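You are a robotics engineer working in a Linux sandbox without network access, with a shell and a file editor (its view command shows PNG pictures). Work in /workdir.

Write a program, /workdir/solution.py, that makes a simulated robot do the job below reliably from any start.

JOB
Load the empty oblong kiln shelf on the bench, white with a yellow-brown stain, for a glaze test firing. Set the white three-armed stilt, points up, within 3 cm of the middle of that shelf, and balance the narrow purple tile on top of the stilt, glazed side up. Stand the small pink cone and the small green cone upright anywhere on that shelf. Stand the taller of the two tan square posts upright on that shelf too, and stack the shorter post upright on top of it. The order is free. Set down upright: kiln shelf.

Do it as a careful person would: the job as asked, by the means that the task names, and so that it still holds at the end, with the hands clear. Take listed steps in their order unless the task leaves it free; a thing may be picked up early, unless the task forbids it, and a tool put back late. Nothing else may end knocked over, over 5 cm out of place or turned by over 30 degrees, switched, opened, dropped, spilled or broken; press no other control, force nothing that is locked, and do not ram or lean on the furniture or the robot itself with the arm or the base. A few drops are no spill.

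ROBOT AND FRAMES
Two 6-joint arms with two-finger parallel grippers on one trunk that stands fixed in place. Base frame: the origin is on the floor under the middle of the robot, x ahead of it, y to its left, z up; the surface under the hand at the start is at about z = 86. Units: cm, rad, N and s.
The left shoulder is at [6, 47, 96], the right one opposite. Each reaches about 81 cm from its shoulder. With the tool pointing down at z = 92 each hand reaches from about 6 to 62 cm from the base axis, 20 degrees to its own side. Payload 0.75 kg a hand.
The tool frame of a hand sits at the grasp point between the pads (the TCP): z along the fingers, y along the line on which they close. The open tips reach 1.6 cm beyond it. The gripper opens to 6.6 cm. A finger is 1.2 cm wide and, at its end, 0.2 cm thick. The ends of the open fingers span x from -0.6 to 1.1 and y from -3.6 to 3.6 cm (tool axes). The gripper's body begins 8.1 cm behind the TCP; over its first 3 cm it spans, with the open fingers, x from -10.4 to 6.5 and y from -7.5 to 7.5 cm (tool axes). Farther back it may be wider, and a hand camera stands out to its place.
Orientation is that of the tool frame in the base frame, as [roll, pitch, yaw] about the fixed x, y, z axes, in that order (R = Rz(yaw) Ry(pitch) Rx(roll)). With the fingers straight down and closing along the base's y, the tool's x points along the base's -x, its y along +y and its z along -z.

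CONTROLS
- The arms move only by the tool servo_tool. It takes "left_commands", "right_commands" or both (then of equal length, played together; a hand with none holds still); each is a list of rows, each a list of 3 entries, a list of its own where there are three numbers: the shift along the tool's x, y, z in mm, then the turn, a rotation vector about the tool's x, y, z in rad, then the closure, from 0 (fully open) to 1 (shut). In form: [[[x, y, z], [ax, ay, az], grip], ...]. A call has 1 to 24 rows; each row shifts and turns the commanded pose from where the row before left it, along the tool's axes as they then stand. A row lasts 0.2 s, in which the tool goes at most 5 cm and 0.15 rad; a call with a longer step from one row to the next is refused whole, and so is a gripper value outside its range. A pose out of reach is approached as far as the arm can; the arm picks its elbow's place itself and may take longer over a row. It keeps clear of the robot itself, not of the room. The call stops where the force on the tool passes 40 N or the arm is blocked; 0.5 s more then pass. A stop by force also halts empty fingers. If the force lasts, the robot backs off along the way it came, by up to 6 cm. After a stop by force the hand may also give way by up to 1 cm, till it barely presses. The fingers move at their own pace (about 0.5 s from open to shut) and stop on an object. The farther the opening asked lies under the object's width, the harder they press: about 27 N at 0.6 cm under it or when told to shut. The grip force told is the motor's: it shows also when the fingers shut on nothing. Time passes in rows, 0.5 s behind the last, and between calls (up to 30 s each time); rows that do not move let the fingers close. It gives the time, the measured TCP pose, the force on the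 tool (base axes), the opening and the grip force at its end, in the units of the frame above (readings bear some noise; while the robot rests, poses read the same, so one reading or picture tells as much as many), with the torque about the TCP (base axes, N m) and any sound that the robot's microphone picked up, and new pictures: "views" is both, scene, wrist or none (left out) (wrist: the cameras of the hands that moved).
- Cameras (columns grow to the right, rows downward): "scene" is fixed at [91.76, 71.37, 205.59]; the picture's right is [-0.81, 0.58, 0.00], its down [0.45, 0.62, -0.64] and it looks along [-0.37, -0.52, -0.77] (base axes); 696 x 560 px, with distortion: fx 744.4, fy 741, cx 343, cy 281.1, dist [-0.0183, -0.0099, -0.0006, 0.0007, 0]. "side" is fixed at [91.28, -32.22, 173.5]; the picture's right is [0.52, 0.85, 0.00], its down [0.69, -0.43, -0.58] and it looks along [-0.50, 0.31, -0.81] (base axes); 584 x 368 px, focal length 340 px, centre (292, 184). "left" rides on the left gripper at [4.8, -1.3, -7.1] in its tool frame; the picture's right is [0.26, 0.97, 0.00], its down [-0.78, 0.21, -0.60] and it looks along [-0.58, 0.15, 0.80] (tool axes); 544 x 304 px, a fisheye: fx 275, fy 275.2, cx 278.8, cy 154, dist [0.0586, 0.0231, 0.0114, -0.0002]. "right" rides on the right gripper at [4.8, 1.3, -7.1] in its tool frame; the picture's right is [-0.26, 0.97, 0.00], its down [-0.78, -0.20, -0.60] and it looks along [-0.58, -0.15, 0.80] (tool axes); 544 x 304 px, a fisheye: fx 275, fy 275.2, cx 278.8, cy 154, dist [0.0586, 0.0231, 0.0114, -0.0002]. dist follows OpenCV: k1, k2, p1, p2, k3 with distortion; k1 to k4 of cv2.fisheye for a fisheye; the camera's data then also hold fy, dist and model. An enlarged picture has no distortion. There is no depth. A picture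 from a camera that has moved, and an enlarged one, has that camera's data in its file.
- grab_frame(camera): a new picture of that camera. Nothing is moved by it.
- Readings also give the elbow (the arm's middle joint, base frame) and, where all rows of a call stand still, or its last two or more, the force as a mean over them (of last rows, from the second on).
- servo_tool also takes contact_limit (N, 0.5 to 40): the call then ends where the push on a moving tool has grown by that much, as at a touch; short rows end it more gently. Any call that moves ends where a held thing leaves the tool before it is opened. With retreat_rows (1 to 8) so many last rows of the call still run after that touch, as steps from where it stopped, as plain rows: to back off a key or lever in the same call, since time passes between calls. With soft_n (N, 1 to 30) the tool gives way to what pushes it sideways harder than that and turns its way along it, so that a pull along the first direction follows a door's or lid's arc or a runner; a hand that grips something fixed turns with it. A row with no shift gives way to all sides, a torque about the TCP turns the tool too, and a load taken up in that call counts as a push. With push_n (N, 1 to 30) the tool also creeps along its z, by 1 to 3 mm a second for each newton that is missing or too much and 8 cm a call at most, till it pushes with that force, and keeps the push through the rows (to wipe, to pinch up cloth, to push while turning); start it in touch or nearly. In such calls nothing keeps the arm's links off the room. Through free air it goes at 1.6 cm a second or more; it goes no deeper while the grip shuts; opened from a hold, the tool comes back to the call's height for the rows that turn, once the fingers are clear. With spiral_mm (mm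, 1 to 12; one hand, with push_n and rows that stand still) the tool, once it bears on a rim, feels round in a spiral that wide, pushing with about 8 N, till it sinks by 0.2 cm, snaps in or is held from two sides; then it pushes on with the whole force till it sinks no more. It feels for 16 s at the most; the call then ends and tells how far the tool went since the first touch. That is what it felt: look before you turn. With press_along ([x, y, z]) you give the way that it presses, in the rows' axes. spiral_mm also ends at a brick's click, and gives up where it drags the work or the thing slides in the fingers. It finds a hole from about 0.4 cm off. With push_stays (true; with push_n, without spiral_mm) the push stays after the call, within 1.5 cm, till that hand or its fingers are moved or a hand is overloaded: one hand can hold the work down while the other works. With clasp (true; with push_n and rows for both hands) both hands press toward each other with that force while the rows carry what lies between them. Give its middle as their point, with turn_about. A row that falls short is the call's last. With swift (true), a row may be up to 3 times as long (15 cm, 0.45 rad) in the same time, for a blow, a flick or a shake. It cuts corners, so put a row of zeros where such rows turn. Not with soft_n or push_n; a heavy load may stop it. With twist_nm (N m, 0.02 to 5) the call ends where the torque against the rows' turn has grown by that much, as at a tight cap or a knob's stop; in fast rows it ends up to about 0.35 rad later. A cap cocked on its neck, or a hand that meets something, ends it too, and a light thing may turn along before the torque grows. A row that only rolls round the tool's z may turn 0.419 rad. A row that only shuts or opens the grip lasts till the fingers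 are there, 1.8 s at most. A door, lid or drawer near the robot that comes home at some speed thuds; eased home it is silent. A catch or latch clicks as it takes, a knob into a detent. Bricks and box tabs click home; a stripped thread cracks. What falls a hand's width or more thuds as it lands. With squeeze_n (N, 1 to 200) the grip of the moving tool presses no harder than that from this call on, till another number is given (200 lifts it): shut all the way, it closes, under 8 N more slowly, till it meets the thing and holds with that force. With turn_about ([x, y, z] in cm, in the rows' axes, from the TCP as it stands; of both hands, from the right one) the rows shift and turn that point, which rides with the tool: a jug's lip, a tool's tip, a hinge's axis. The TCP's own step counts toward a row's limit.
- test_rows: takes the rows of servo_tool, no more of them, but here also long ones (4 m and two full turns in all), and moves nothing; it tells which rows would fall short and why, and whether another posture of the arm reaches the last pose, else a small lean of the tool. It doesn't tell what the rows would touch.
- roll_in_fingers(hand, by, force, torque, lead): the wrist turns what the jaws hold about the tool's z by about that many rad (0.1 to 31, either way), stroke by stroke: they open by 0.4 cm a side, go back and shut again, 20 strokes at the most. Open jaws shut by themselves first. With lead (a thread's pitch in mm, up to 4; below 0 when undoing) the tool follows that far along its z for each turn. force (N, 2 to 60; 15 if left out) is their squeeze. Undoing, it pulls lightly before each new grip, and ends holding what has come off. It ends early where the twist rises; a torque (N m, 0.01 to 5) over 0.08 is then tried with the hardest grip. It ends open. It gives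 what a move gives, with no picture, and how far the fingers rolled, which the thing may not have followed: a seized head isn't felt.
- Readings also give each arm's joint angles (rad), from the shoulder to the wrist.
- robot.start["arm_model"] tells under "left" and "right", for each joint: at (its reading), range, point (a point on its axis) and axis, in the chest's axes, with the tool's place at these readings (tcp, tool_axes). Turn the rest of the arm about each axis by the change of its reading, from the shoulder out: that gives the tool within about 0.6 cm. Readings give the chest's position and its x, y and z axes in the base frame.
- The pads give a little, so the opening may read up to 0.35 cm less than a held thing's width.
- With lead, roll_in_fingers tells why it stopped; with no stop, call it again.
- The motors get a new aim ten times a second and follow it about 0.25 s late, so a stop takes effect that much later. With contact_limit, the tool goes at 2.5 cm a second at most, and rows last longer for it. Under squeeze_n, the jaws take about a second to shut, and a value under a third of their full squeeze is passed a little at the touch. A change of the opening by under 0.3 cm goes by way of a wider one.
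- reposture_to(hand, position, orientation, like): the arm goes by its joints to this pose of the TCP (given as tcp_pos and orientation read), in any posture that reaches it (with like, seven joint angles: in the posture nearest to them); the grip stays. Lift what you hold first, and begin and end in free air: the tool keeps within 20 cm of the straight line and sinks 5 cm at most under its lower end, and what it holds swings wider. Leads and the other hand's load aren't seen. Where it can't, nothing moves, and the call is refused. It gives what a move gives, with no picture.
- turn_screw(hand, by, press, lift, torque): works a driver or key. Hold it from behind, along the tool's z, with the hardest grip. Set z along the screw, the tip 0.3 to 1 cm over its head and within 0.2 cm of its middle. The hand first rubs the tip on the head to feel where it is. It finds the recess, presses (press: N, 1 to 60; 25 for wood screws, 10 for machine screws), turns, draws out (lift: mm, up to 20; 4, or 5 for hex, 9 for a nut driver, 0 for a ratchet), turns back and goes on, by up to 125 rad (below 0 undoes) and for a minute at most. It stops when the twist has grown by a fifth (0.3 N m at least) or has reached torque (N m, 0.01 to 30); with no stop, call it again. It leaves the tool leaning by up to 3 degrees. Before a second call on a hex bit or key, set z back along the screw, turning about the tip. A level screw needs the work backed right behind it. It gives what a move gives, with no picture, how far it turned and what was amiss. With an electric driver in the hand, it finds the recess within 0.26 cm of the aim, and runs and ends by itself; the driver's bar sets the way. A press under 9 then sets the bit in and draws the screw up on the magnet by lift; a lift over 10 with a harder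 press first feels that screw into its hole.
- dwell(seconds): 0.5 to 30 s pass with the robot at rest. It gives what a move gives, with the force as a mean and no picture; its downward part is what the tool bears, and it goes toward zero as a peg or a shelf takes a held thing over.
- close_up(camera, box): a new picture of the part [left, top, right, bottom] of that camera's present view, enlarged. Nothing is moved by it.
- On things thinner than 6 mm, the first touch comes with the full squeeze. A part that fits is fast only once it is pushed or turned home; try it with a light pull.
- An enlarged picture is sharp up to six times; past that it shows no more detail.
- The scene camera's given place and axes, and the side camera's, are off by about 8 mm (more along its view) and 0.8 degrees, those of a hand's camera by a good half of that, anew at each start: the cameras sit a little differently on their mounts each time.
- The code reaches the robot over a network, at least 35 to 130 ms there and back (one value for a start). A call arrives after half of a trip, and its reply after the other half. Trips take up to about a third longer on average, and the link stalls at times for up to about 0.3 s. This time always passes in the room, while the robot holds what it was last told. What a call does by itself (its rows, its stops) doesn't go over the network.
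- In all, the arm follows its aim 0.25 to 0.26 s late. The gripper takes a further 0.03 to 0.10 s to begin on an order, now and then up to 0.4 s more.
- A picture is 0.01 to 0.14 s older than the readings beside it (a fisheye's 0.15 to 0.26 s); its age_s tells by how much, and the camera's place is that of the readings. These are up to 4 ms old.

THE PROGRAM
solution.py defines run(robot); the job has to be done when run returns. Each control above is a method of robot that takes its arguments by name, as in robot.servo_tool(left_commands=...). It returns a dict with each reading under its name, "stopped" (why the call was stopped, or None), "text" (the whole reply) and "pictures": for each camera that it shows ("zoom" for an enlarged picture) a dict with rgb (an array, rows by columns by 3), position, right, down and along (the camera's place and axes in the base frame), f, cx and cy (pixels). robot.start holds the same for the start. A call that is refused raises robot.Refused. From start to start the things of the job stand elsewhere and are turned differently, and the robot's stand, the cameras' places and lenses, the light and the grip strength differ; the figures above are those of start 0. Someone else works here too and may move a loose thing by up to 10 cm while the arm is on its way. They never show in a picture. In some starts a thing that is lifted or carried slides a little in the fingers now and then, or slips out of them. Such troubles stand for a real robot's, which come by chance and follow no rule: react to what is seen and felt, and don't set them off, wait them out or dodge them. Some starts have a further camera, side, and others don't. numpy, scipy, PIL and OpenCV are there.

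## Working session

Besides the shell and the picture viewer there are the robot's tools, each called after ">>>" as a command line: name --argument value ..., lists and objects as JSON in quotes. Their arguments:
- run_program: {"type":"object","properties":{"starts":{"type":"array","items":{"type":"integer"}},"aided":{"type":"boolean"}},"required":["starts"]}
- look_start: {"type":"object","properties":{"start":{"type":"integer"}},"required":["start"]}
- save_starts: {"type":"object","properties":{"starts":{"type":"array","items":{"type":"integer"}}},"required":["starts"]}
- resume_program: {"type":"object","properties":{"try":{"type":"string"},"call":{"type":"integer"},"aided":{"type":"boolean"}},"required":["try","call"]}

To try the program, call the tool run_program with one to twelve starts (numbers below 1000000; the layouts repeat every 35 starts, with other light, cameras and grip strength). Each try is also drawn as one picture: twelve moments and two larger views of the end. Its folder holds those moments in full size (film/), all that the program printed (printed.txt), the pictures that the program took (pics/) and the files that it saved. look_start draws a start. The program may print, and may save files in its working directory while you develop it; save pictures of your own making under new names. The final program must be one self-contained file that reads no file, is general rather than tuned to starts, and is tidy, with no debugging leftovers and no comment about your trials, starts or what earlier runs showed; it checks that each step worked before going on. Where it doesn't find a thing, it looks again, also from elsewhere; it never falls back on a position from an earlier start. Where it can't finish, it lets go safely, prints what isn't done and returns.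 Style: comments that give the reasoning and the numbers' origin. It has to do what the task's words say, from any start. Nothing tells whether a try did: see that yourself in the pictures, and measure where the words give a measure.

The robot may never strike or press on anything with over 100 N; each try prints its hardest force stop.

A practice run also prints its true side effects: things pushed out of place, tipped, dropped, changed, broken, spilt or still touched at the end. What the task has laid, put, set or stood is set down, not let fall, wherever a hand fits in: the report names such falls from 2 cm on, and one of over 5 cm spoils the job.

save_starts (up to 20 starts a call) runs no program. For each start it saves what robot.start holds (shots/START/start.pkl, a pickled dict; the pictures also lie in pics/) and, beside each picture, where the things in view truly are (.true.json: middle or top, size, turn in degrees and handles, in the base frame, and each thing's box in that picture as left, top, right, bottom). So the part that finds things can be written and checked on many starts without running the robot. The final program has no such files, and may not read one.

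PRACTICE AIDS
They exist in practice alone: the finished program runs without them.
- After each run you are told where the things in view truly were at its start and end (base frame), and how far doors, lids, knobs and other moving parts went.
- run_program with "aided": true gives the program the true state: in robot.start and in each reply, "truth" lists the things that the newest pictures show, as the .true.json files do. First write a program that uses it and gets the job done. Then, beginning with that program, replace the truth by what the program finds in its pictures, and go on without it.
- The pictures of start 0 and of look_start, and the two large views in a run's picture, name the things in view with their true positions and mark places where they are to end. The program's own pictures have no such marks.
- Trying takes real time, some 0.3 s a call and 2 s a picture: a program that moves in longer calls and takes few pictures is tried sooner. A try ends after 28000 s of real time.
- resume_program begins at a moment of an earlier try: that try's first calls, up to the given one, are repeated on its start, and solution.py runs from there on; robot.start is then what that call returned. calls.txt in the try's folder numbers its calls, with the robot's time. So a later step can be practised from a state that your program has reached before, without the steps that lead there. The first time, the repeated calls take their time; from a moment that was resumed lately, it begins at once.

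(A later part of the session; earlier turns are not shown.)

>>> run_program --starts '[4071,4219,4256,4293,4330,4367,4404,4441,4478,4515,4552,4589]' --aided true

```text
start 4071: the program ran to its end; ended at 644 s after 335 calls; force stops 0; side effects: none; picture: runs/030_start4071/film.png
truly, at the start (base frame, cm): kiln stilt middle [40.0, -2.7, 87.2], turned -9.0 degrees; half kiln shelf top [70.6, -10.2, 88.2], turned 106.0 degrees; liner tile middle [46.0, -26.3, 86.5], turned 83.0 degrees; firing cone middle [31.1, -19.4, 87.1], turned -50.0 degrees; guard cone middle [45.4, -45.9, 87.1], turned -141.0 degrees; kiln post middle [32.2, 14.2, 91.1], turned -45.0 degrees; short kiln post middle [42.5, 24.2, 88.5], turned -119.0 degrees; firing cone tip middle [31.2, -19.5, 89.5], turned to 0.0 degrees (shut 0.0, open 95.0); guard cone tip middle [45.3, -45.9, 89.5], turned to 0.0 degrees (shut 0.0, open 95.0); half kiln shelf middle [70.6, -10.2, 87.1], turned 106.0 degrees
truly, at the end (base frame, cm): kiln stilt middle [69.3, -10.6, 89.4], turned -166.0 degrees; half kiln shelf top [70.6, -10.2, 88.2], turned 106.0 degrees; liner tile middle [70.3, -10.7, 89.9], turned 45.0 degrees; firing cone middle [68.7, -28.9, 89.3], turned 14.0 degrees; guard cone middle [58.0, 2.6, 89.3], turned -45.0 degrees; kiln post middle [63.0, 9.4, 93.3], turned 60.0 degrees; short kiln post middle [62.8, 9.5, 100.9], turned -30.0 degrees; kitchen scale tare button middle [54.4, 69.5, 87.9], slid to -0.0 (shut 0.0, open 0.2)
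truly, parts that move: firing cone tip turns from 0 (shut) to 95 (open) degrees: 0 at the start, 0 to 0 on the way, 0 at the end; guard cone tip turns from 0 (shut) to 95 (open) degrees: 0 at the start, 0 to 0 on the way, 0 at the end; kitchen scale tare button slides from 0 (shut) to 2 (open) mm: -0 at the start, -0 to -0 on the way, -0 at the end
The shelf is loaded.
sim 644 real 1016 cpu 148 calls 335 pics 100

start 4219: the program ran to its end; ended at 565 s after 307 calls; force stops 0; side effects: none; picture: runs/030_start4219/film.png
truly, at the start (base frame, cm): kiln stilt middle [34.9, 24.3, 87.2], turned 59.0 degrees; half kiln shelf top [59.4, 25.3, 88.2], turned -87.0 degrees; liner tile middle [40.1, 2.0, 86.5], turned -83.0 degrees; firing cone middle [25.1, 15.6, 87.1], turned 167.0 degrees; guard cone middle [37.0, -12.4, 87.1], turned 82.0 degrees; kiln post middle [39.0, 36.8, 91.1], turned 169.0 degrees; short kiln post middle [36.6, 47.1, 88.5], turned 81.0 degrees; firing cone tip middle [25.0, 15.6, 89.5], turned to 0.0 degrees (shut 0.0, open 95.0); guard cone tip middle [37.1, -12.3, 89.5], turned to 0.0 degrees (shut 0.0, open 95.0)
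truly, at the end (base frame, cm): kiln stilt middle [59.9, 25.8, 89.4], turned 46.0 degrees; half kiln shelf top [59.4, 25.3, 88.2], turned -87.0 degrees; liner tile middle [59.9, 25.9, 89.9], turned -44.0 degrees; firing cone middle [51.6, 42.5, 89.3], turned 166.0 degrees; guard cone middle [53.6, 5.9, 89.3], turned 45.0 degrees; kiln post middle [60.2, 44.4, 93.3], turned -165.0 degrees; short kiln post middle [60.3, 44.5, 100.9], turned 108.0 degrees
truly, parts that move: firing cone tip turns from 0 (shut) to 95 (open) degrees: 0 at the start, 0 to 0 on the way, 0 at the end; guard cone tip turns from 0 (shut) to 95 (open) degrees: 0 at the start, 0 to 0 on the way, 0 at the end; kitchen scale tare button slides from 0 (shut) to 2 (open) mm: -0 at the start, -0 to -0 on the way, -0 at the end; dial turns from 0 (shut) to 355 (open) degrees: 0 at the start, 0 to 0 on the way, 0 at the end
Looking again, as the green cone is not where it was.
The shelf is loaded.
sim 564 real 971 cpu 173 calls 307 pics 101

start 4256: the program ran to its end; ended at 533 s after 278 calls; force stops 0; side effects: none; picture: runs/030_start4256/film.png
truly, at the start (base frame, cm): kiln stilt middle [35.3, 26.0, 87.2], turned 128.0 degrees; half kiln shelf top [63.8, 21.6, 88.2], turned 74.0 degrees; liner tile middle [31.8, 8.7, 86.5], turned 133.0 degrees; firing cone middle [24.6, -9.1, 87.1], turned 26.0 degrees; guard cone middle [46.9, -17.2, 87.1], turned 28.0 degrees; kiln post middle [29.2, 37.8, 91.1], turned -20.0 degrees; short kiln post middle [36.2, 47.7, 88.5], turned -85.0 degrees; guard cone tip middle [47.0, -17.1, 89.5], turned to 0.0 degrees (shut 0.0, open 95.0); half kiln shelf middle [63.8, 21.6, 87.1], turned 74.0 degrees
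truly, at the end (base frame, cm): kiln stilt middle [63.9, 22.2, 89.4], turned 75.0 degrees; half kiln shelf top [63.8, 21.6, 88.2], turned 74.0 degrees; liner tile middle [64.0, 22.0, 89.9], turned 166.0 degrees; firing cone middle [51.7, 5.0, 89.3], turned 45.0 degrees; guard cone middle [58.1, 1.6, 89.3], turned 135.0 degrees; kiln post middle [59.5, 39.0, 93.3], turned -15.0 degrees; short kiln post middle [59.6, 39.0, 100.9], turned -104.0 degrees
truly, parts that move: guard cone tip turns from 0 (shut) to 95 (open) degrees: 0 at the start, 0 to 0 on the way, 0 at the end; firing cone tip turns from 0 (shut) to 95 (open) degrees: 0 at the start, 0 to 0 on the way, 0 at the end
Looking again, as the stilt has shifted in the fingers.
The shelf is loaded.
sim 532 real 903 cpu 146 calls 278 pics 91

start 4293: the program ran to its end; ended at 519 s after 285 calls; force stops 0; side effects: none; picture: runs/030_start4293/film.png
truly, at the start (base frame, cm): kiln stilt middle [39.8, -6.4, 87.2], turned -97.0 degrees; half kiln shelf top [63.7, -13.8, 88.2], turned 87.0 degrees; liner tile middle [35.6, -14.0, 86.5], turned 171.0 degrees; firing cone middle [25.6, -42.4, 87.1], turned -137.0 degrees; guard cone middle [39.8, -49.6, 87.1], turned 180.0 degrees; kiln post middle [31.2, 3.3, 91.1], turned -80.0 degrees; short kiln post middle [40.2, 19.0, 88.5], turned -156.0 degrees; firing cone tip middle [25.5, -42.5, 89.5], turned to 0.0 degrees (shut 0.0, open 95.0); guard cone tip middle [39.7, -49.6, 89.5], turned to 0.0 degrees (shut 0.0, open 95.0); square tile middle [57.0, 57.0, 86.5], turned -96.0 degrees; kitchen scale tare button middle [54.4, 69.5, 87.9], slid to -0.0 (shut 0.0, open 0.2); half kiln shelf middle [63.7, -13.8, 87.1], turned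 87.0 degrees
truly, at the end (base frame, cm): kiln stilt middle [63.5, -14.1, 89.4], turned -133.0 degrees; half kiln shelf top [63.7, -13.8, 88.2], turned 87.0 degrees; liner tile middle [63.7, -13.1, 89.9], turned -163.0 degrees; firing cone middle [55.6, -32.6, 89.3], turned -164.0 degrees; guard cone middle [69.7, -33.3, 89.3], turned 93.0 degrees; kiln post middle [56.1, 7.7, 93.3], turned -30.0 degrees; short kiln post middle [55.9, 7.5, 100.9], turned 146.0 degrees; kitchen scale tare button middle [54.4, 69.5, 87.9], slid to -0.0 (shut 0.0, open 0.2)
truly, parts that move: firing cone tip turns from 0 (shut) to 95 (open) degrees: 0 at the start, 0 to 0 on the way, 0 at the end; guard cone tip turns from 0 (shut) to 95 (open) degrees: 0 at the start, 0 to 0 on the way, 0 at the end; kitchen scale tare button slides from 0 (shut) to 2 (open) mm: -0 at the start, -0 to -0 on the way, -0 at the end
The shelf is loaded.
sim 519 real 909 cpu 134 calls 285 pics 89

start 4330: the program ran to its end; ended at 519 s after 288 calls; force stops 0; side effects: cone tipped; picture: runs/030_start4330/film.png
truly, at the start (base frame, cm): kiln stilt middle [32.0, -6.4, 87.2], turned 128.0 degrees; half kiln shelf top [63.4, -22.2, 88.2], turned 74.0 degrees; liner tile middle [31.2, -18.9, 86.5], turned 29.0 degrees; firing cone middle [34.4, -29.5, 87.1], turned 93.0 degrees; guard cone middle [25.9, -39.4, 87.1], turned 76.0 degrees; kiln post middle [43.4, 14.7, 91.1], turned 158.0 degrees; short kiln post middle [25.7, 19.2, 88.5], turned 38.0 degrees; firing cone tip middle [34.4, -29.4, 89.5], turned to 0.0 degrees (shut 0.0, open 95.0); guard cone tip middle [25.9, -39.3, 89.5], turned to 0.0 degrees (shut 0.0, open 95.0); half kiln shelf middle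 [63.4, -22.2, 87.1], turned 74.0 degrees
truly, at the end (base frame, cm): kiln stilt middle [62.7, -22.0, 89.4], turned 90.0 degrees; half kiln shelf top [63.4, -22.2, 88.2], turned 74.0 degrees; liner tile middle [62.7, -22.2, 89.9], turned 0.0 degrees; firing cone middle [51.9, -37.1, 89.3], turned 15.0 degrees; guard cone middle [52.2, -47.3, 88.0], turned 46.0 degrees; kiln post middle [59.5, -4.8, 93.3], turned 120.0 degrees; short kiln post middle [59.6, -4.7, 100.9], turned 30.0 degrees; kitchen scale tare button middle [54.4, 69.5, 87.9], slid to -0.0 (shut 0.0, open 0.2)
truly, parts that move: firing cone tip turns from 0 (shut) to 95 (open) degrees: 0 at the start, 0 to 0 on the way, 0 at the end; guard cone tip turns from 0 (shut) to 95 (open) degrees: 0 at the start, 0 to 0 on the way, 0 at the end; kitchen scale tare button slides from 0 (shut) to 2 (open) mm: -0 at the start, -0 to -0 on the way, -0 at the end
Looking again, as the green cone has shifted in the fingers.
Not done: green cone.
sim 518 real 886 cpu 142 calls 288 pics 96

start 4367: the program ran to its end; ended at 508 s after 286 calls; force stops 0; side effects: none; picture: runs/030_start4367/film.png
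truly, at the start (base frame, cm): kiln stilt middle [31.3, 2.1, 87.2], turned -99.0 degrees; half kiln shelf top [61.9, -11.9, 88.2], turned 67.0 degrees; liner tile middle [31.1, -15.9, 86.5], turned -82.0 degrees; firing cone middle [25.2, -12.9, 87.1], turned 50.0 degrees; guard cone middle [34.9, -39.0, 87.1], turned 55.0 degrees; kiln post middle [25.6, 13.4, 91.1], turned -71.0 degrees; short kiln post middle [34.6, 27.5, 88.5], turned 69.0 degrees; firing cone tip middle [25.3, -12.8, 89.5], turned to 0.0 degrees (shut 0.0, open 95.0); guard cone tip middle [34.9, -38.9, 89.5], turned to 0.0 degrees (shut 0.0, open 95.0); half kiln shelf middle [61.9, -11.9, 87.1], turned 67.0 degrees
truly, at the end (base frame, cm): kiln stilt middle [60.8, -12.6, 89.4], turned -135.0 degrees; half kiln shelf top [61.9, -11.9, 88.2], turned 67.0 degrees; liner tile middle [61.1, -11.7, 89.9], turned -165.0 degrees; firing cone middle [48.8, -25.2, 89.3], turned 30.0 degrees; guard cone middle [59.3, -31.6, 89.3], turned 15.0 degrees; kiln post middle [62.2, 10.7, 93.3], turned -119.0 degrees; short kiln post middle [62.1, 10.7, 100.9], turned -29.0 degrees
truly, parts that move: firing cone tip turns from 0 (shut) to 95 (open) degrees: 0 at the start, 0 to 0 on the way, 0 at the end; guard cone tip turns from 0 (shut) to 95 (open) degrees: 0 at the start, 0 to 0 on the way, 0 at the end; kitchen scale tare button slides from 0 (shut) to 2 (open) mm: -0 at the start, -0 to -0 on the way, -0 at the end
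Looking again, as the tile has shifted in the fingers.
The shelf is loaded.
sim 508 real 872 cpu 129 calls 286 pics 92

start 4404: the program ran to its end; ended at 612 s after 332 calls; force stops 0; side effects: none; picture: runs/030_start4404/film.png
truly, at the start (base frame, cm): kiln stilt middle [29.2, 22.8, 87.2], turned 179.0 degrees; half kiln shelf top [70.6, 6.7, 88.2], turned 92.0 degrees; liner tile middle [38.8, -0.1, 86.5], turned -64.0 degrees; firing cone middle [30.0, -18.5, 87.1], turned 83.0 degrees; guard cone middle [40.9, -25.1, 87.1], turned 108.0 degrees; kiln post middle [49.8, 23.8, 91.1], turned 163.0 degrees; short kiln post middle [36.3, 39.4, 88.5], turned -17.0 degrees; firing cone tip middle [30.0, -18.4, 89.5], turned to 0.0 degrees (shut 0.0, open 95.0); guard cone tip middle [40.9, -25.0, 89.5], turned to 0.0 degrees (shut 0.0, open 95.0)
truly, at the end (base frame, cm): kiln stilt middle [69.7, 7.5, 89.4], turned 165.0 degrees; half kiln shelf top [70.6, 6.7, 88.2], turned 92.0 degrees; liner tile middle [70.8, 7.8, 89.9], turned -45.0 degrees; firing cone middle [62.8, -14.5, 89.3], turned 121.0 degrees; guard cone middle [62.4, -5.8, 89.3], turned -164.0 degrees; kiln post middle [62.8, 25.8, 93.3], turned 166.0 degrees; short kiln post middle [62.8, 25.7, 100.9], turned -105.0 degrees
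truly, parts that move: firing cone tip turns from 0 (shut) to 95 (open) degrees: 0 at the start, 0 to 0 on the way, 0 at the end; guard cone tip turns from 0 (shut) to 95 (open) degrees: 0 at the start, 0 to 0 on the way, 0 at the end; kitchen scale tare button slides from 0 (shut) to 2 (open) mm: -0 at the start, -0 to -0 on the way, -0 at the end
The shelf is loaded.
sim 612 real 973 cpu 149 calls 332 pics 109

start 4441: the program ran to its end; ended at 568 s after 295 calls; force stops 0; side effects: none; picture: runs/030_start4441/film.png
truly, at the start (base frame, cm): kiln stilt middle [34.8, 20.0, 87.2], turned 23.0 degrees; half kiln shelf top [65.5, 13.6, 88.2], turned -115.0 degrees; liner tile middle [34.5, 10.4, 86.5], turned 4.0 degrees; firing cone middle [36.2, 4.7, 87.1], turned 41.0 degrees; guard cone middle [34.8, -20.9, 87.1], turned -103.0 degrees; kiln post middle [28.5, 29.8, 91.1], turned 34.0 degrees; short kiln post middle [30.7, 47.5, 88.5], turned -97.0 degrees; firing cone tip middle [36.3, 4.8, 89.5], turned to 0.0 degrees (shut 0.0, open 95.0); guard cone tip middle [34.8, -21.0, 89.5], turned to 0.0 degrees (shut 0.0, open 95.0); half kiln shelf middle [65.5, 13.6, 87.1], turned -115.0 degrees
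truly, at the end (base frame, cm): kiln stilt middle [64.3, 14.0, 89.4], turned 164.0 degrees; half kiln shelf top [65.5, 13.6, 88.2], turned -115.0 degrees; liner tile middle [65.4, 14.4, 89.9], turned -45.0 degrees; firing cone middle [51.3, -0.8, 89.3], turned 44.0 degrees; guard cone middle [61.5, -7.8, 89.3], turned -136.0 degrees; kiln post middle [64.2, 31.5, 93.3], turned 74.0 degrees; short kiln post middle [64.3, 31.4, 100.9], turned 164.0 degrees
truly, parts that move: firing cone tip turns from 0 (shut) to 95 (open) degrees: 0 at the start, 0 to 0 on the way, 0 at the end; guard cone tip turns from 0 (shut) to 95 (open) degrees: 0 at the start, 0 to 0 on the way, 0 at the end
The shelf is loaded.
sim 568 real 935 cpu 135 calls 295 pics 90

start 4478: the program ran to its end; ended at 540 s after 293 calls; force stops 0; side effects: none; picture: runs/030_start4478/film.png
truly, at the start (base frame, cm): kiln stilt middle [32.4, 8.0, 87.2], turned -43.0 degrees; half kiln shelf top [59.6, 4.8, 88.2], turned -89.0 degrees; liner tile middle [40.8, -4.1, 86.5], turned 80.0 degrees; firing cone middle [30.3, -2.9, 87.1], turned 90.0 degrees; guard cone middle [34.2, -28.7, 87.1], turned 7.0 degrees; kiln post middle [41.8, 12.9, 91.1], turned 164.0 degrees; short kiln post middle [38.6, 37.7, 88.5], turned 35.0 degrees; firing cone tip middle [30.3, -2.8, 89.5], turned to 0.0 degrees (shut 0.0, open 95.0); guard cone tip middle [34.3, -28.6, 89.5], turned to 0.0 degrees (shut 0.0, open 95.0); half kiln shelf middle [59.6, 4.8, 87.1], turned -89.0 degrees
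truly, at the end (base frame, cm): kiln stilt middle [59.4, 4.1, 89.4], turned -105.0 degrees; half kiln shelf top [59.6, 4.8, 88.2], turned -89.0 degrees; liner tile middle [59.3, 5.1, 89.9], turned 46.0 degrees; firing cone middle [53.1, -12.7, 89.3], turned 29.0 degrees; guard cone middle [61.6, -16.0, 89.3], turned -45.0 degrees; kiln post middle [52.2, 22.1, 93.3], turned 150.0 degrees; short kiln post middle [52.1, 22.1, 100.9], turned -31.0 degrees
truly, parts that move: firing cone tip turns from 0 (shut) to 95 (open) degrees: 0 at the start, 0 to 0 on the way, 0 at the end; guard cone tip turns from 0 (shut) to 95 (open) degrees: 0 at the start, 0 to 0 on the way, 0 at the end; kitchen scale tare button slides from 0 (shut) to 2 (open) mm: -0 at the start, -0 to -0 on the way, -0 at the end
The shelf is loaded.
sim 540 real 937 cpu 155 calls 293 pics 96

start 4515: the program ran to its end; ended at 631 s after 311 calls; force stops 0; side effects: none; picture: runs/030_start4515/film.png
truly, at the start (base frame, cm): kiln stilt middle [26.6, 17.0, 87.2], turned -104.0 degrees; half kiln shelf top [61.6, 11.2, 88.2], turned 107.0 degrees; liner tile middle [33.8, -0.8, 86.5], turned -39.0 degrees; firing cone middle [24.5, -21.2, 87.1], turned -86.0 degrees; guard cone middle [29.4, -21.8, 87.1], turned -25.0 degrees; kiln post middle [34.7, 14.9, 91.1], turned 2.0 degrees; short kiln post middle [38.9, 39.4, 88.5], turned -13.0 degrees; firing cone tip middle [24.5, -21.3, 89.5], turned to 0.0 degrees (shut 0.0, open 95.0); guard cone tip middle [29.5, -21.9, 89.5], turned to 0.0 degrees (shut 0.0, open 95.0); half kiln shelf middle [61.6, 11.2, 87.1], turned 107.0 degrees
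truly, at the end (base frame, cm): kiln stilt middle [61.5, 10.6, 89.4], turned -104.0 degrees; half kiln shelf top [61.6, 11.2, 88.2], turned 107.0 degrees; liner tile middle [61.6, 10.6, 89.9], turned -14.0 degrees; firing cone middle [59.3, -11.5, 89.3], turned -60.0 degrees; guard cone middle [56.9, -3.0, 89.3], turned 29.0 degrees; kiln post middle [49.8, 26.0, 93.3], turned 60.0 degrees; short kiln post middle [49.8, 26.0, 100.9], turned -30.0 degrees; kitchen scale tare button middle [54.4, 69.5, 87.9], slid to -0.0 (shut 0.0, open 0.2)
truly, parts that move: firing cone tip turns from 0 (shut) to 95 (open) degrees: 0 at the start, 0 to 0 on the way, 0 at the end; guard cone tip turns from 0 (shut) to 95 (open) degrees: 0 at the start, 0 to 0 on the way, 0 at the end; kitchen scale tare button slides from 0 (shut) to 2 (open) mm: -0 at the start, -0 to -0 on the way, -0 at the end
The shelf is loaded.
sim 631 real 1056 cpu 202 calls 311 pics 99

start 4552: the program ran to its end; ended at 642 s after 335 calls; force stops 0; side effects: none; picture: runs/030_start4552/film.png
truly, at the start (base frame, cm): kiln stilt middle [28.7, -5.3, 87.2], turned 61.0 degrees; half kiln shelf top [67.6, -21.7, 88.2], turned 88.0 degrees; liner tile middle [39.4, -28.8, 86.5], turned -140.0 degrees; firing cone middle [28.0, -21.2, 87.1], turned -97.0 degrees; guard cone middle [32.7, -39.1, 87.1], turned 85.0 degrees; kiln post middle [33.8, 8.9, 91.1], turned -164.0 degrees; short kiln post middle [27.3, 9.6, 88.5], turned -85.0 degrees; firing cone tip middle [28.0, -21.3, 89.5], turned to 0.0 degrees (shut 0.0, open 95.0); kitchen scale tare button middle [54.4, 49.5, 87.9], slid to -0.0 (shut 0.0, open 0.2); guard cone tip middle [32.7, -39.0, 89.5], turned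 to 0.0 degrees (shut 0.0, open 95.0); square tile middle [57.0, 37.0, 86.5], turned -96.0 degrees; kitchen scale middle [63.0, 55.0, 86.9], turned -90.0 degrees; sponge middle [71.0, 35.0, 87.6]
truly, at the end (base frame, cm): kiln stilt middle [68.2, -21.8, 89.4], turned -30.0 degrees; half kiln shelf top [67.6, -21.7, 88.2], turned 88.0 degrees; liner tile middle [67.7, -21.0, 89.9], turned 0.0 degrees; firing cone middle [60.0, -38.9, 89.3], turned -166.0 degrees; guard cone middle [70.3, -42.6, 89.3], turned 16.0 degrees; kiln post middle [67.1, -35.6, 93.3], turned -166.0 degrees; short kiln post middle [67.2, -35.4, 100.9], turned -165.0 degrees
truly, parts that move: firing cone tip turns from 0 (shut) to 95 (open) degrees: 0 at the start, 0 to 0 on the way, 0 at the end; kitchen scale tare button slides from 0 (shut) to 2 (open) mm: -0 at the start, -0 to -0 on the way, -0 at the end; guard cone tip turns from 0 (shut) to 95 (open) degrees: 0 at the start, 0 to 0 on the way, 0 at the end; second kiln isolator lever turns from -40 (shut) to 40 (open) degrees: 40 at the start, 40 to 40 on the way, 40 at the end
Looking again, as the pink cone is not where it was.
Looking again, as the tall post is not where it was.
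The shelf is loaded.
sim 642 real 1012 cpu 161 calls 335 pics 101

start 4589: the program ran to its end; ended at 523 s after 285 calls; force stops 0; side effects: none; picture: runs/030_start4589/film.png
truly, at the start (base frame, cm): kiln stilt middle [31.7, 9.7, 87.2], turned -24.0 degrees; half kiln shelf top [57.0, 9.9, 88.2], turned -90.0 degrees; liner tile middle [38.9, 1.3, 86.5], turned -93.0 degrees; firing cone middle [34.2, 1.5, 87.1], turned 61.0 degrees; guard cone middle [38.6, -16.6, 87.1], turned -147.0 degrees; kiln post middle [39.5, 22.9, 91.1], turned 152.0 degrees; short kiln post middle [28.7, 39.5, 88.5], turned -33.0 degrees; firing cone tip middle [34.3, 1.5, 89.5], turned to 0.0 degrees (shut 0.0, open 95.0); guard cone tip middle [38.6, -16.6, 89.5], turned to 0.0 degrees (shut 0.0, open 95.0); half kiln shelf middle [57.0, 9.9, 87.1], turned -90.0 degrees
truly, at the end (base frame, cm): kiln stilt middle [57.0, 9.2, 89.4], turned -75.0 degrees; half kiln shelf top [57.0, 9.9, 88.2], turned -90.0 degrees; liner tile middle [57.3, 10.2, 89.9], turned -46.0 degrees; firing cone middle [50.1, -9.4, 89.3], turned 44.0 degrees; guard cone middle [58.8, -11.0, 89.3], turned 149.0 degrees; kiln post middle [50.0, 29.2, 93.3], turned 149.0 degrees; short kiln post middle [50.0, 29.2, 100.9], turned -33.0 degrees
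truly, parts that move: firing cone tip turns from 0 (shut) to 95 (open) degrees: 0 at the start, 0 to 0 on the way, 0 at the end; guard cone tip turns from 0 (shut) to 95 (open) degrees: 0 at the start, 0 to 0 on the way, 0 at the end
The shelf is loaded.
sim 523 real 939 cpu 150 calls 285 pics 94
```

```bash
cd /workdir; grep -n -i "green\|guard\|TROUBLE\|PLAN" runs/030_start4330/log.txt | cut -c1-230
```

```text
4:   0.0       TRUTH green cone [ 25.9 -39.4  87.1] y76.0 t0 foot 86.0
15:  16.9    search green cone (24.72 -38.46 86.00 y77) 0.8s
16:  16.9 map 13s shelf (62.51 -21.53 86.00 y73) tall post(42.76 15.62 86.00 y68) short post(24.98 20.31 86.00 y38) stilt(31.53 -5.90 86.00 y8) tile(30.26 -17.95 86.00 y29) pink cone(33.34 -28.58 86.00 y93) green cone(24.72 -38.46
27:  83.3    check green cone True q0.98 s1.00 [0. 0. 0.] [0. 0. 0.] 
28:  83.3 PLAN stilt 2.0 1s right (31.53 -5.90 86.00 y8) -> (61.81 -21.91 88.20 y-30) lean 20 at [-1.05 -1.82  0.36] c43
44: 107.8  replan stilt 2.1 1s right False -> (61.81 -21.91 88.20 y-30) lean 20 at [-1.05 -1.86  0.18] c58
78: 158.2    check green cone True q0.97 s1.00 [0. 0. 0.] [0. 0. 0.] 
79: 158.2 PLAN tile 4.2 1s right (30.26 -17.95 86.00 y29) -> (61.88 -21.41 89.37 y-0) lean 20 at [-4.8   0.    0.36] c85
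97: 181.3  replan tile 2.5 0s right False -> (61.88 -21.41 89.37 y-0) lean 20 at [-4.85 -0.04  0.14] c100
132: 226.5    check green cone True q0.98 s1.00 [0. 0. 0.] [0. 0. 0.] 
133: 226.5 PLAN pink cone 0.7 1s right (33.41 -28.62 86.00 y91) -> (50.79 -36.29 88.20 y15) lean 0 at [0.  0.  0.2] c130
148: 253.1  replan pink cone 0.6 0s right False -> (50.79 -36.29 88.20 y15) lean -1 at [-0.04 -0.02 -0.05] c145
170: 291.7    check green cone True q0.97 s1.00 [0. 0. 0.] [0. 0. 0.] 
171: 291.7 PLAN green cone 2.0 1s right (24.72 -38.46 86.00 y77) -> (63.70 -41.98 88.20 y0) lean 20 at [0.   0.   0.36] c166
174: 301.1    check green cone True q0.98 s1.00 [0.04 0.03 0.  ] [ 0.    0.   -0.73] 
178: 306.7    check green cone True q1.00 s1.00 [-0.    0.01  0.  ] [ 0.    0.   -0.25] 
181: 313.9       TRUTH green cone [ 25.8 -39.4  89.3] y76.0 t0 foot 88.2
186: 314.7  replan green cone 1.8 0s right False -> (62.53 -39.80 88.20 y15) lean 20 at [ 0.15 -0.03  0.14] c179
187: 321.0       TRUTH green cone [ 45.1 -48.   91.5] y44.0 t0 foot 90.4
192: 326.9       TRUTH green cone [ 53.6 -46.1  92.5] y31.0 t0 foot 91.4
198: 327.7 TROUBLE the green cone has shifted in the fingers c187
203: 332.0  replan green cone inf 1s
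204: 338.6       TRUTH green cone [ 53.7 -46.1  89.5] y30.0 t0 foot 88.4
206: 340.0       TRUTH green cone [ 52.2 -47.3  88. ] y46.0 t44 foot 86.0
211: 349.6    check green cone True q0.55 s1.00 [0. 0. 0.] [0. 0. 0.] 
212: 349.6 PLAN green cone inf 1s
213: 349.6 PLAN tall post 5.2 1s right (42.76 15.62 86.00 y68) -> (59.82 -6.11 88.20 y45) lean 50 at [0.   0.   6.15] c198
229: 381.7  replan tall post 3.1 1s right False -> (58.65 -3.94 88.20 y30) lean 50 at [-0.07 -0.06  6.1 ] c215
254: 427.2    search green cone False 1.5s
255: 427.2    check green cone False q0.54 s1.00 [0. 0. 0.] [0. 0. 0.] 
256: 427.2 PLAN green cone inf 1s
257: 427.2 PLAN short post 6.7 4s right (24.98 20.31 86.00 y38) -> (58.70 -4.02 98.35 y29) lean 56 at [0.   0.   2.52] c240
273: 466.4  replan short post 4.5 1s right False -> (58.70 -4.02 98.35 y29) lean 55 at [-0.14 -0.09  2.56] c260
307: 518.2    search green cone False 1.6s
308: 518.2    check green cone False q0.54 s1.00 [0. 0. 0.] [0. 0. 0.] 
309: 518.2 PLAN green cone inf 1s
310: 518.2 END shelf (62.51 -21.53 86.00 y73) stilt(61.87 -21.96 88.20 y-30) tile(61.87 -21.54 89.37 y-1) pink cone(50.87 -36.27 88.20 y15) green cone(52.54 -45.32 86.00 y32) tall post(58.70 -4.02 88.20 y29) short post(58.92 -3.93
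```

View /workdir/runs/030_start4330/film.png

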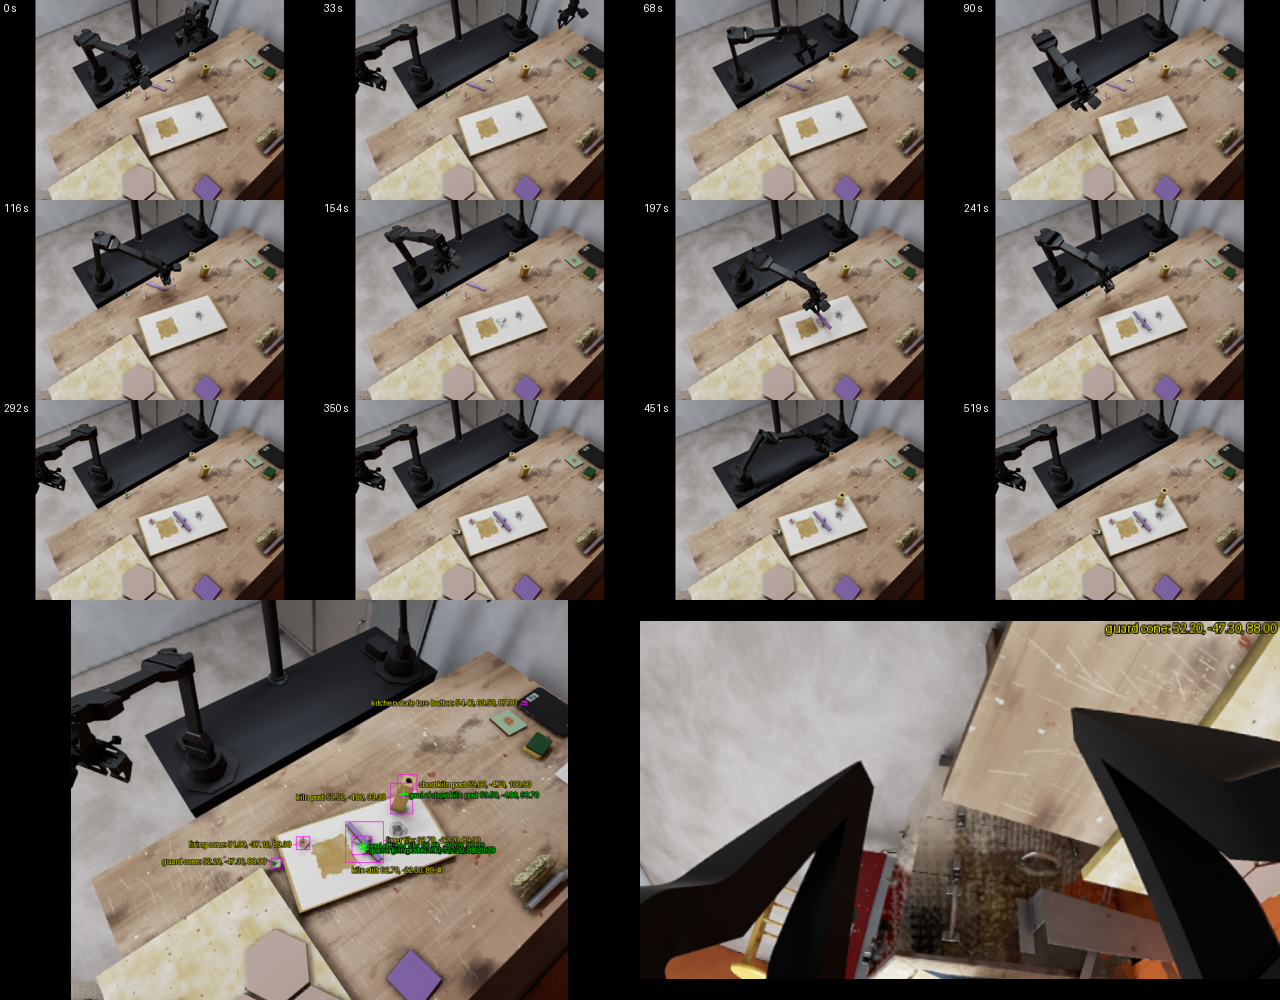

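```bash
cd /workdir; sed -n 260,460p dev/pA_job.py
```

```text
            arm.move(over(1.6), 3.0, 0.2)
        arm.move(over(0.5), 3.0, 0.2)
        arm.move(over(-0.06), 1.5, 0.15, 2)
        self.check_hold()
        self.release(place())
        self.watch(arm)

    def set_down(self):
        """Lowers a thing that has nowhere to go till it stands on what is under it, and lets go."""
        arm, name, frame = self.held.arm, self.held.name, self.in_hand()
        lower = np.array([shifted(frame, -depth * UP) for depth in np.arange(0, 30, 0.1)])
        frame = lower[(gap_between(SHAPES[name], lower, self.world.solids() + grounds(self.world)) < 0).argmax()]
        arm.move(frame @ self.held.grasp.tool, 3.0, 0.2)
        self.release(frame)

    def release(self, frame):
        _, arm, name, grasp, _ = self.held
        gap = self.gap_for(arm, name, frame, grasp)
        self.held, arm.load = None, 0.0
        self.world.note(name, self.world.at_rest(name, frame))
        arm.open_to(gap)
        arm.move(withdrawn(name, frame, arm.tool()), 5.0, 1.0)

    def next_plan(self):
        world = self.world
        for name in THINGS:
            if not world.knows(name) or world.done(name) or world.loaded(name):
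                continue
            # What belongs on another thing waits for that, unless it is in that thing's way.
            support = SUPPORT.get(name)
            if support is None or world.done(support) or world.knows(support) and world.loaded(support):
                plan = plan_thing(world, self.arms, name, world.things[name],
                                  functools.partial(plan_move, world, self.arms, name))
                if np.isfinite(plan.cost):
                    return plan
        return None

    def step(self):
        """Does the next thing that is to be done; False if there is none."""
        world, self.attempt = self.world, None
        if self.held is not None:
            self.put()
            return True
        for arm in self.arms:
            self.park(arm)
        if world.wood_map is None:
            world.map_bench(self.shelf_hints())
        for arm in self.arms:
            if len(arm.sightings) < 3:
                self.calibrate(arm)
                self.park(arm)
        world.survey()
        # What is missing is found first, as a hand might run into it.
        self.given_up = {name for name in self.given_up if not world.knows(name)}
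        for name in THINGS:
            if not world.knows(name) and name not in self.given_up:
                self.hunt(name)
        for arm in self.arms:
            self.park(arm)
        plan = self.next_plan()
        if plan is not None:
            self.pick(plan)
        return plan is not None

    def recover(self):
        """After trouble: lifts a thing that is still held clear, else opens a low hand and raises it."""
        if self.attempt is not None:
            self.attempt[0].mishaps.append(self.attempt[1])
            self.attempt = None
        if self.held is not None:
            arm = self.held.arm
            arm.send(arm.rest_rows(3))
            self.check_hold()
            if not arm.in_step:
                arm.move(shifted(arm.tool(), LIFT * UP), 4.0, 1.0)
                arm.get_in_step()
            return
        for arm in self.arms:
            if arm.grip == 1:
                arm.open_to(arm.gap + 1.6)
            rise = min(102 - apply(arm.tool(), PINCH)[2], 7)
            if rise > 0:
                way = UP - arm.tool()[:3, 2]
                arm.move(shifted(arm.tool(), rise * way / way[2]), 5.0, 1.0)


def run(robot):
    job = Job(robot)

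    def tried(action):
        """The action's result, or None after trouble, from which the arms are then freed."""
        try:
            return action()
        except (Trouble, robot.Refused) as trouble:
            print(f"Looking again, as {trouble}.")
        for _ in range(3):
            with contextlib.suppress(Trouble, robot.Refused):
                return job.recover()

    # The job takes twelve steps; the rest are for troubles.
    for _ in range(45):
        if tried(job.step) is False:
            break
    for action in (lambda: job.put(anywhere=True), job.set_down):
        if job.held is not None:
            tried(action)
    for arm in job.arms:
        tried(functools.partial(job.park, arm))
    left = [name for name in THINGS if not job.world.done(name)]
    print("Not done: " + ", ".join(left) + "." if left else "The shelf is loaded.")
```

```bash
cd /workdir; sed -n 179,212p runs/030_start4330/log.txt | cut -c1-260; ls runs/030_start4330 | tr '\n' ' '; cat dev/dbg.py; cat dev/show.py
```

```text
 310.4   move right [ 24.76 -38.42  86.36] first [-0.04 -0.06  0.07] miss [-0.04 -0.06  0.07] 0.3 deg calls 1 lead [-0.  0.  0.  0. -0. -0.]
 311.7   gap 0 -> 2.48 c175
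 313.9       TRUTH green cone [ 25.8 -39.4  89.3] y76.0 t0 foot 88.2
 313.9   move right [ 24.81 -38.37  88.6 ] first [ 0.04 -0.06  0.19] miss [ 0.04 -0.06  0.19] 0.6 deg calls 1 lead [-0.  0.  0.  0. -0. -0.]
 314.7   look right v053 c178 was off [ 0.03 -0.   -0.05] [0.1  0.   0.07] deg sd 0.03 
 314.7   scene v054 c179 [ 24.84 -38.29  88.43]
 314.7    in hand 0.99/0.71 0.97/0.25 u 0.97/0.70 0.75/0.26 n4 [ 0.02  0.   -0.17] [-0.33  0.12 -0.06] gap 2.48 (24.77 -38.42 88.28 y76)
 314.7  replan green cone 1.8 0s right False -> (62.53 -39.80 88.20 y15) lean 20 at [ 0.15 -0.03  0.14] c179
 321.0       TRUTH green cone [ 45.1 -48.   91.5] y44.0 t0 foot 90.4
 321.0   follow right 11.0 miss [0.04 0.03 0.1 ] q [-0.19  0.1   1.96  0.41  0.94 -1.11]
 321.8   look right v055 c182 was off [-0.01 -0.01  0.07] [-0.06  0.07  0.04] deg sd 0.02 
 321.8   scene v056 c183 [ 44.08 -47.11  90.68]
 321.8    in hand 0.98/0.71 0.73/0.50 u 0.98/0.71 0.73/0.50 n24 [0. 0. 0.] [0. 0. 0.] gap 2.48 (43.95 -47.19 90.54 y44)
 326.9       TRUTH green cone [ 53.6 -46.1  92.5] y31.0 t0 foot 91.4
 326.9   follow right 11.0 miss [0.11 0.09 0.23] q [-0.09  0.3   1.64  0.3   0.97 -0.69]
 327.7   look right v057 c186 was off [ 0.03 -0.05  0.03] [ 0.09  0.04 -0.02] deg sd 0.04 
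 327.7   scene v058 c187 [ 52.66 -45.32  91.63]
 327.7    in hand 0.96/0.55 0.63/0.26 u 0.95/0.71 0.00/0.24 n24 [-0.03  0.02 -0.08] [-4.58 21.09  0.08] gap 2.48 (52.47 -45.36 91.64 y32 t21.8)
 327.7    check pink cone True q0.96 s0.74 [-0.01  0.02  0.  ] [ 0.   -0.   -0.66] 
 327.7 TROUBLE the green cone has shifted in the fingers c187
 332.0   look right v059 c190 was off [-0.01 -0.02 -0.  ] [-0.03  0.01  0.02] deg sd 0.04 
 332.0   scene v060 c191 [ 52.74 -45.27  91.68]
 332.0    in hand 0.95/0.55 0.85/0.27 u 0.95/0.55 0.85/0.27 n24 [0. 0. 0.] [0. 0. 0.] gap 2.48 (52.54 -45.32 91.69 y32 t21.7)
 332.0    check pink cone True q0.95 s0.74 [-0.01  0.01  0.  ] [ 0.   -0.   -0.05] 
 332.0  replan green cone inf 1s
 338.6       TRUTH green cone [ 53.7 -46.1  89.5] y30.0 t0 foot 88.4
 338.6   move right [ 52.74 -45.27  88.78] first [0.04 0.03 0.08] miss [0.04 0.03 0.08] 0.2 deg calls 1 lead [-0.  0.  0.  0. -0. -0.]
 340.0       TRUTH green cone [ 52.2 -47.3  88. ] y46.0 t44 foot 86.0
 340.0   gap 5.0 -> 4.98 c193
 343.8   move right [ 51.45 -45.96  96.87] first [0.03 0.05 0.2 ] miss [0.03 0.05 0.2 ] 0.6 deg calls 1 lead [-0.  0.  0.  0. -0. -0.]
 349.6   scene v061 c197
 349.6   scene v062 c198 [ 52.54 -45.32  88.  ]
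 349.6    check green cone True q0.55 s1.00 [0. 0. 0.] [0. 0. 0.] 
 349.6 PLAN green cone inf 1s
calls.txt film film.png joints.pkl log.txt pics printed.txt solution.py v001.pkl v002.pkl v003.pkl v004.pkl v005.pkl v006.pkl v007.pkl v008.pkl v009.pkl v010.pkl v011.pkl v012.pkl v013.pkl v014.pkl v015.pkl v016.pkl v017.pkl v018.pkl v019.pkl v020.pkl v021.pkl v022.pkl v023.pkl v024.pkl v025.pkl v026.pkl v027.pkl v028.pkl v029.pkl v030.pkl v031.pkl v032.pkl v033.pkl v034.pkl v035.pkl v036.pkl v037.pkl v038.pkl v039.pkl v040.pkl v041.pkl v042.pkl v043.pkl v044.pkl v045.pkl v046.pkl v047.pkl v048.pkl v049.pkl v050.pkl v051.pkl v052.pkl v053.pkl v054.pkl v055.pkl v056.pkl v057.pkl v058.pkl v059.pkl v060.pkl v061.pkl v062.pkl v063.pkl v064.pkl v065.pkl v066.pkl v067.pkl v068.pkl v069.pkl v070.pkl v071.pkl v072.pkl v073.pkl v074.pkl v075.pkl v076.pkl v077.pkl v078.pkl v079.pkl v080.pkl v081.pkl v082.pkl v083.pkl v084.pkl v085.pkl v086.pkl 

# ======== development logging (not part of the final program) ========
import pickle, time, traceback, os
_LOG = open('log.txt', 'w'); _T0 = time.time(); _S = dict(t=0.0, truth={}, n=0, calls=0, pics=0, job=None)
_NAMES = {'kiln stilt': 'stilt', 'liner tile': 'tile', 'firing cone': 'pink cone', 'guard cone': 'green cone', 'kiln post': 'tall post', 'short kiln post': 'short post', 'half kiln shelf': 'shelf'}
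np.set_printoptions(precision=2, suppress=True, linewidth=200)
def log(*a):
    print('%6.1f' % _S['t'], *a, file=_LOG, flush=True)
class _Spy:
    def __init__(self, robot): self.r = robot; self.start = robot.start; self.Refused = robot.Refused; self.see(robot.start)
    def see(self, r):
        _S['t'] = r.get('time_s', _S['t'])
        for t in r.get('truth') or []:
            if t['name'] in _NAMES and 'centre' in t:
                n = _NAMES[t['name']]; c = np.array(t.get('centre', t.get('top'))); old = _S['truth'].get(n)
                _S.setdefault('raw', {})[n] = (_S['calls'], t)
                if old is None or np.abs(c - old[0]).max() > 0.15 or abs(t.get('yaw', 0) - old[1]) > 2:
                    log('      TRUTH', n, c, 'y%s t%s' % (t.get('yaw'), t.get('tilt')), 'foot', t['foot_top_z'][0])
                    _S['truth'][n] = (c, t.get('yaw', 0))
    def __getattr__(self, k):
        def f(**kw):
            r = getattr(self.r, k)(**kw); _S['calls'] += 1; _S['pics'] += len(r.get('pictures') or {}); self.see(r)
            if r.get('stopped') or 'out of reach' in r['text'] or 'sound' in r['text'].lower():
                log('  CALL', _S['calls'], k, r.get('stopped'), '|', ' | '.join(l for l in r['text'].split('\n') if not l.startswith(('left_', 'right_', 'chest', 'time', 'left joints', 'right joints')))[:500])
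            return r
        return f
def _wrap(obj, name, after):
    old = getattr(obj, name) if not isinstance(obj, dict) else obj[name]
    def new(*a, **k):
        t = time.process_time(); r = old(*a, **k); after(r, time.process_time() - t, *a, **k); return r
    if isinstance(obj, dict): obj[name] = new
    else: setattr(obj, name, new)
def _draw(view, shape, frame, im, col):
    p = view.project(apply(frame, shape.points[shape.visible(apply(inverse(frame), view.frame[:3, 3]))]))
    for q in p.clip(-1e4, 1e4): cv2.circle(im, (int(q[0] * 8), int(q[1] * 8)), 6, col, -1, cv2.LINE_AA, 3)
def _keep(view, tag):
    job = _S['job']; _S['n'] += 1
    d = dict(rgb=cv2.imencode('.png', view.rgb.clip(0, 255).astype(np.uint8))[1], usable=np.packbits(view.usable), frame=view.frame, focal=view.focal, centre=view.centre, lens=view.lens, dist=view.dist, wood=view.wood,
             things=dict(job.world.things), shelf=job.world.shelf, tag=tag, call=_S['calls'],
             held=None if job.held is None else (job.held.name, job.in_hand(), job.held.arm.tool()), gap=job.held and job.held.arm.gap, truth=dict(_S.get('raw', {})))
    pickle.dump(d, open('v%03d.pkl' % _S['n'], 'wb')); return 'v%03d' % _S['n']
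def _pp(f): return '(%.2f %.2f %.2f y%.0f%s)' % (*f[:3, 3], yaw_of(f) / DEG, '' if f[2, 2] > 0.9999 else ' t%.1f' % (np.arccos(min(f[2, 2], 1)) / DEG))
_oc = Arm.calibrate
def _cal(self, tool, cov):
    d = difference(tool, self.tool()); _oc(self, tool, cov)
    _S['cal'] = 'was off %s %s deg sd %.2f' % (d[:3], d[3:] / DEG, np.sqrt(np.trace(cov[:3, :3])))
Arm.calibrate = _cal
_wrap(World, 'look', lambda v, t, w, arm, *a: log('  look', arm.name, _keep(v, 'look'), 'c%d' % _S['calls'], _S.pop('cal', 'NOT LOCATED'), '' if arm.mount is not None else 'NO MOUNT'))
_wrap(World, 'scene', lambda v, t, w, *a: v is not None and log('  scene', _keep(v, 'scene'), 'c%d' % _S['calls'], *a))
_wrap(World, 'map_bench', lambda r, t, w, h: log('map %.0fs' % t, 'shelf', _pp(w.shelf), *[n + _pp(f) for n, f in w.things.items()]))
_wrap(World, 'search', lambda r, t, w, v, n, *a: log('   search', n, r and _pp(w.things[n]), '%.1fs' % t))
_oj = judge
def judge(view, name, frame, others):
    r = _oj(view, name, frame, others); _S.setdefault('judged', []).append(r); return r
_obf = best_fit
def best_fit(*a):
    r = _obf(*a); _S.setdefault('bf', r); return r
_ochk = World.refresh
def _chk(self, view, name, *a, **k):
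    old = self.things[name]; _S.pop('bf', None); r = _ochk(self, view, name, *a, **k); new = self.things[name]; d = difference(new, old)
    if r or _S['bf'].share > 0.3: log('   check', name, r, 'q%.2f s%.2f' % _S['bf'][1:], d[:3], d[3:] / DEG, 'LOST' * (name in self.lost))
    return r
World.refresh = _chk
_owh = Job.refit_held
def _wh(self, view):
    _S['judged'] = []; old = self.held.grasp.tool; was = self.in_hand(); _owh(self, view); new = self.held.grasp.tool; P = pose(np.eye(3), PINCH)
    d = difference(inverse(P) @ inverse(new) @ old @ P, np.eye(4))
    at = lambda f: ' '.join('%.2f/%.2f' % r[1:] for r in [r for r in _S['judged'] if np.allclose(r.frame, f)][-2:])
    log('   in hand', at(self.in_hand()), 'u', at(was), 'n%d' % len(_S['judged']), d[:3], d[3:] / DEG, 'gap', self.held.arm.gap, _pp(self.in_hand()))
Job.refit_held = _wh
_omv = Arm.move
def _mv(self, tool, *a, **k):
    c = _S['calls']; _S['first'] = None; _omv(self, tool, *a, **k)
    log('  move', self.name, apply(tool, PINCH), 'first', _S.get('first'), 'miss', self.miss(tool), '%.1f deg' % (np.linalg.norm(difference(tool, self.tool())[3:]) / DEG), 'calls', _S['calls'] - c, 'lead', (self.lead * 1000).round())
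Arm.move = _mv
_ofo = Arm.follow
def _fo(self, path, speed, rest=0):
    _ofo(self, path, speed, rest)
    if 8 < speed < 15: log('  follow', self.name, speed, 'miss', self.miss(self.tool(path[-1])), 'q', self.q)
    else: _S['first'] = self.miss(self.tool(path[-1]))
Arm.follow = _fo
_wrap(Arm, 'open_to', lambda r, t, arm, g: log('  gap', g, '->', arm.gap, 'c%d' % _S['calls']))
_wrap(globals(), 'plan_thing', lambda p, t, w, arms, n, *m: log('PLAN' if n in w.things else ' replan', n, '%.1f' % p.cost, '%.0fs' % t, *([] if p.goal is None else [p.arm.name, n in w.things and _pp(w.things[n]), '->', _pp(p.goal), 'lean %.0f' % (np.arcsin(-p.grasp.tool[2, 0]) / DEG), 'at', apply(p.grasp.tool, PINCH), 'c%d' % _S['calls']])))
_wrap(Job, 'hunt', lambda r, t, j, n: log('HUNTED', n, j.world.knows(n)))
_wrap(Arm, 'get_in_step', lambda r, t, a: log('  sync', a.name, 'c%d' % _S['calls'], ((a.chain.backward(a.told) - a.q) * 1000).round()))
_oinit = Job.__init__
def _init(self, robot): _S['job'] = self; _oinit(self, robot)
Job.__init__ = _init
_otr = Trouble.__init__
def _tr(self, *a): log('TROUBLE', *a, 'c%d' % _S['calls']); _otr(self, *a)
Trouble.__init__ = _tr
_S['joints'] = []
_opl = Arm.play
def _pl(self, postures, rest):
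    q0 = self.q.copy(); _opl(self, postures, rest)
    _S['joints'].append(dict(arm=self.name, aim=self.chain.backward(self.told), q=self.q.copy(), q0=q0, goal=np.array(postures[-1]), way=self.way.copy(), lead=self.lead.copy(), rest=rest, n=len(postures), load=self.load, held=_S['job'].held and _S['job'].held.name, z=apply(self.tool(), PINCH)[2], t=_S['t']))
Arm.play = _pl
_run = run
def run(robot):
    try: _run(_Spy(robot))
    except Exception:
        log(traceback.format_exc()); print(traceback.format_exc()[-700:])
    w = _S['job'].world; pickle.dump(_S['joints'], open('joints.pkl', 'wb'))
    if w.shelf is not None: log('END shelf', _pp(w.shelf), *[n + _pp(f) for n, f in w.things.items()])
    print('sim %.0f real %.0f cpu %.0f calls %d pics %d' % (_S['t'], time.time() - _T0, time.process_time(), _S['calls'], _S['pics']))
from devu import *
ims=[overlay(sys.argv[1],int(n)) for n in sys.argv[2:]]
ims=[cv2.resize(i,(480,int(480*i.shape[0]/i.shape[1])),interpolation=cv2.INTER_AREA) if len(ims)>2 else i for i in ims]
h=max(i.shape[0] for i in ims); w=max(i.shape[1] for i in ims)
save(sheet([np.pad(i,((0,h-i.shape[0]),(0,w-i.shape[1]),(0,0))) for i in ims],min(3,len(ims))))
```

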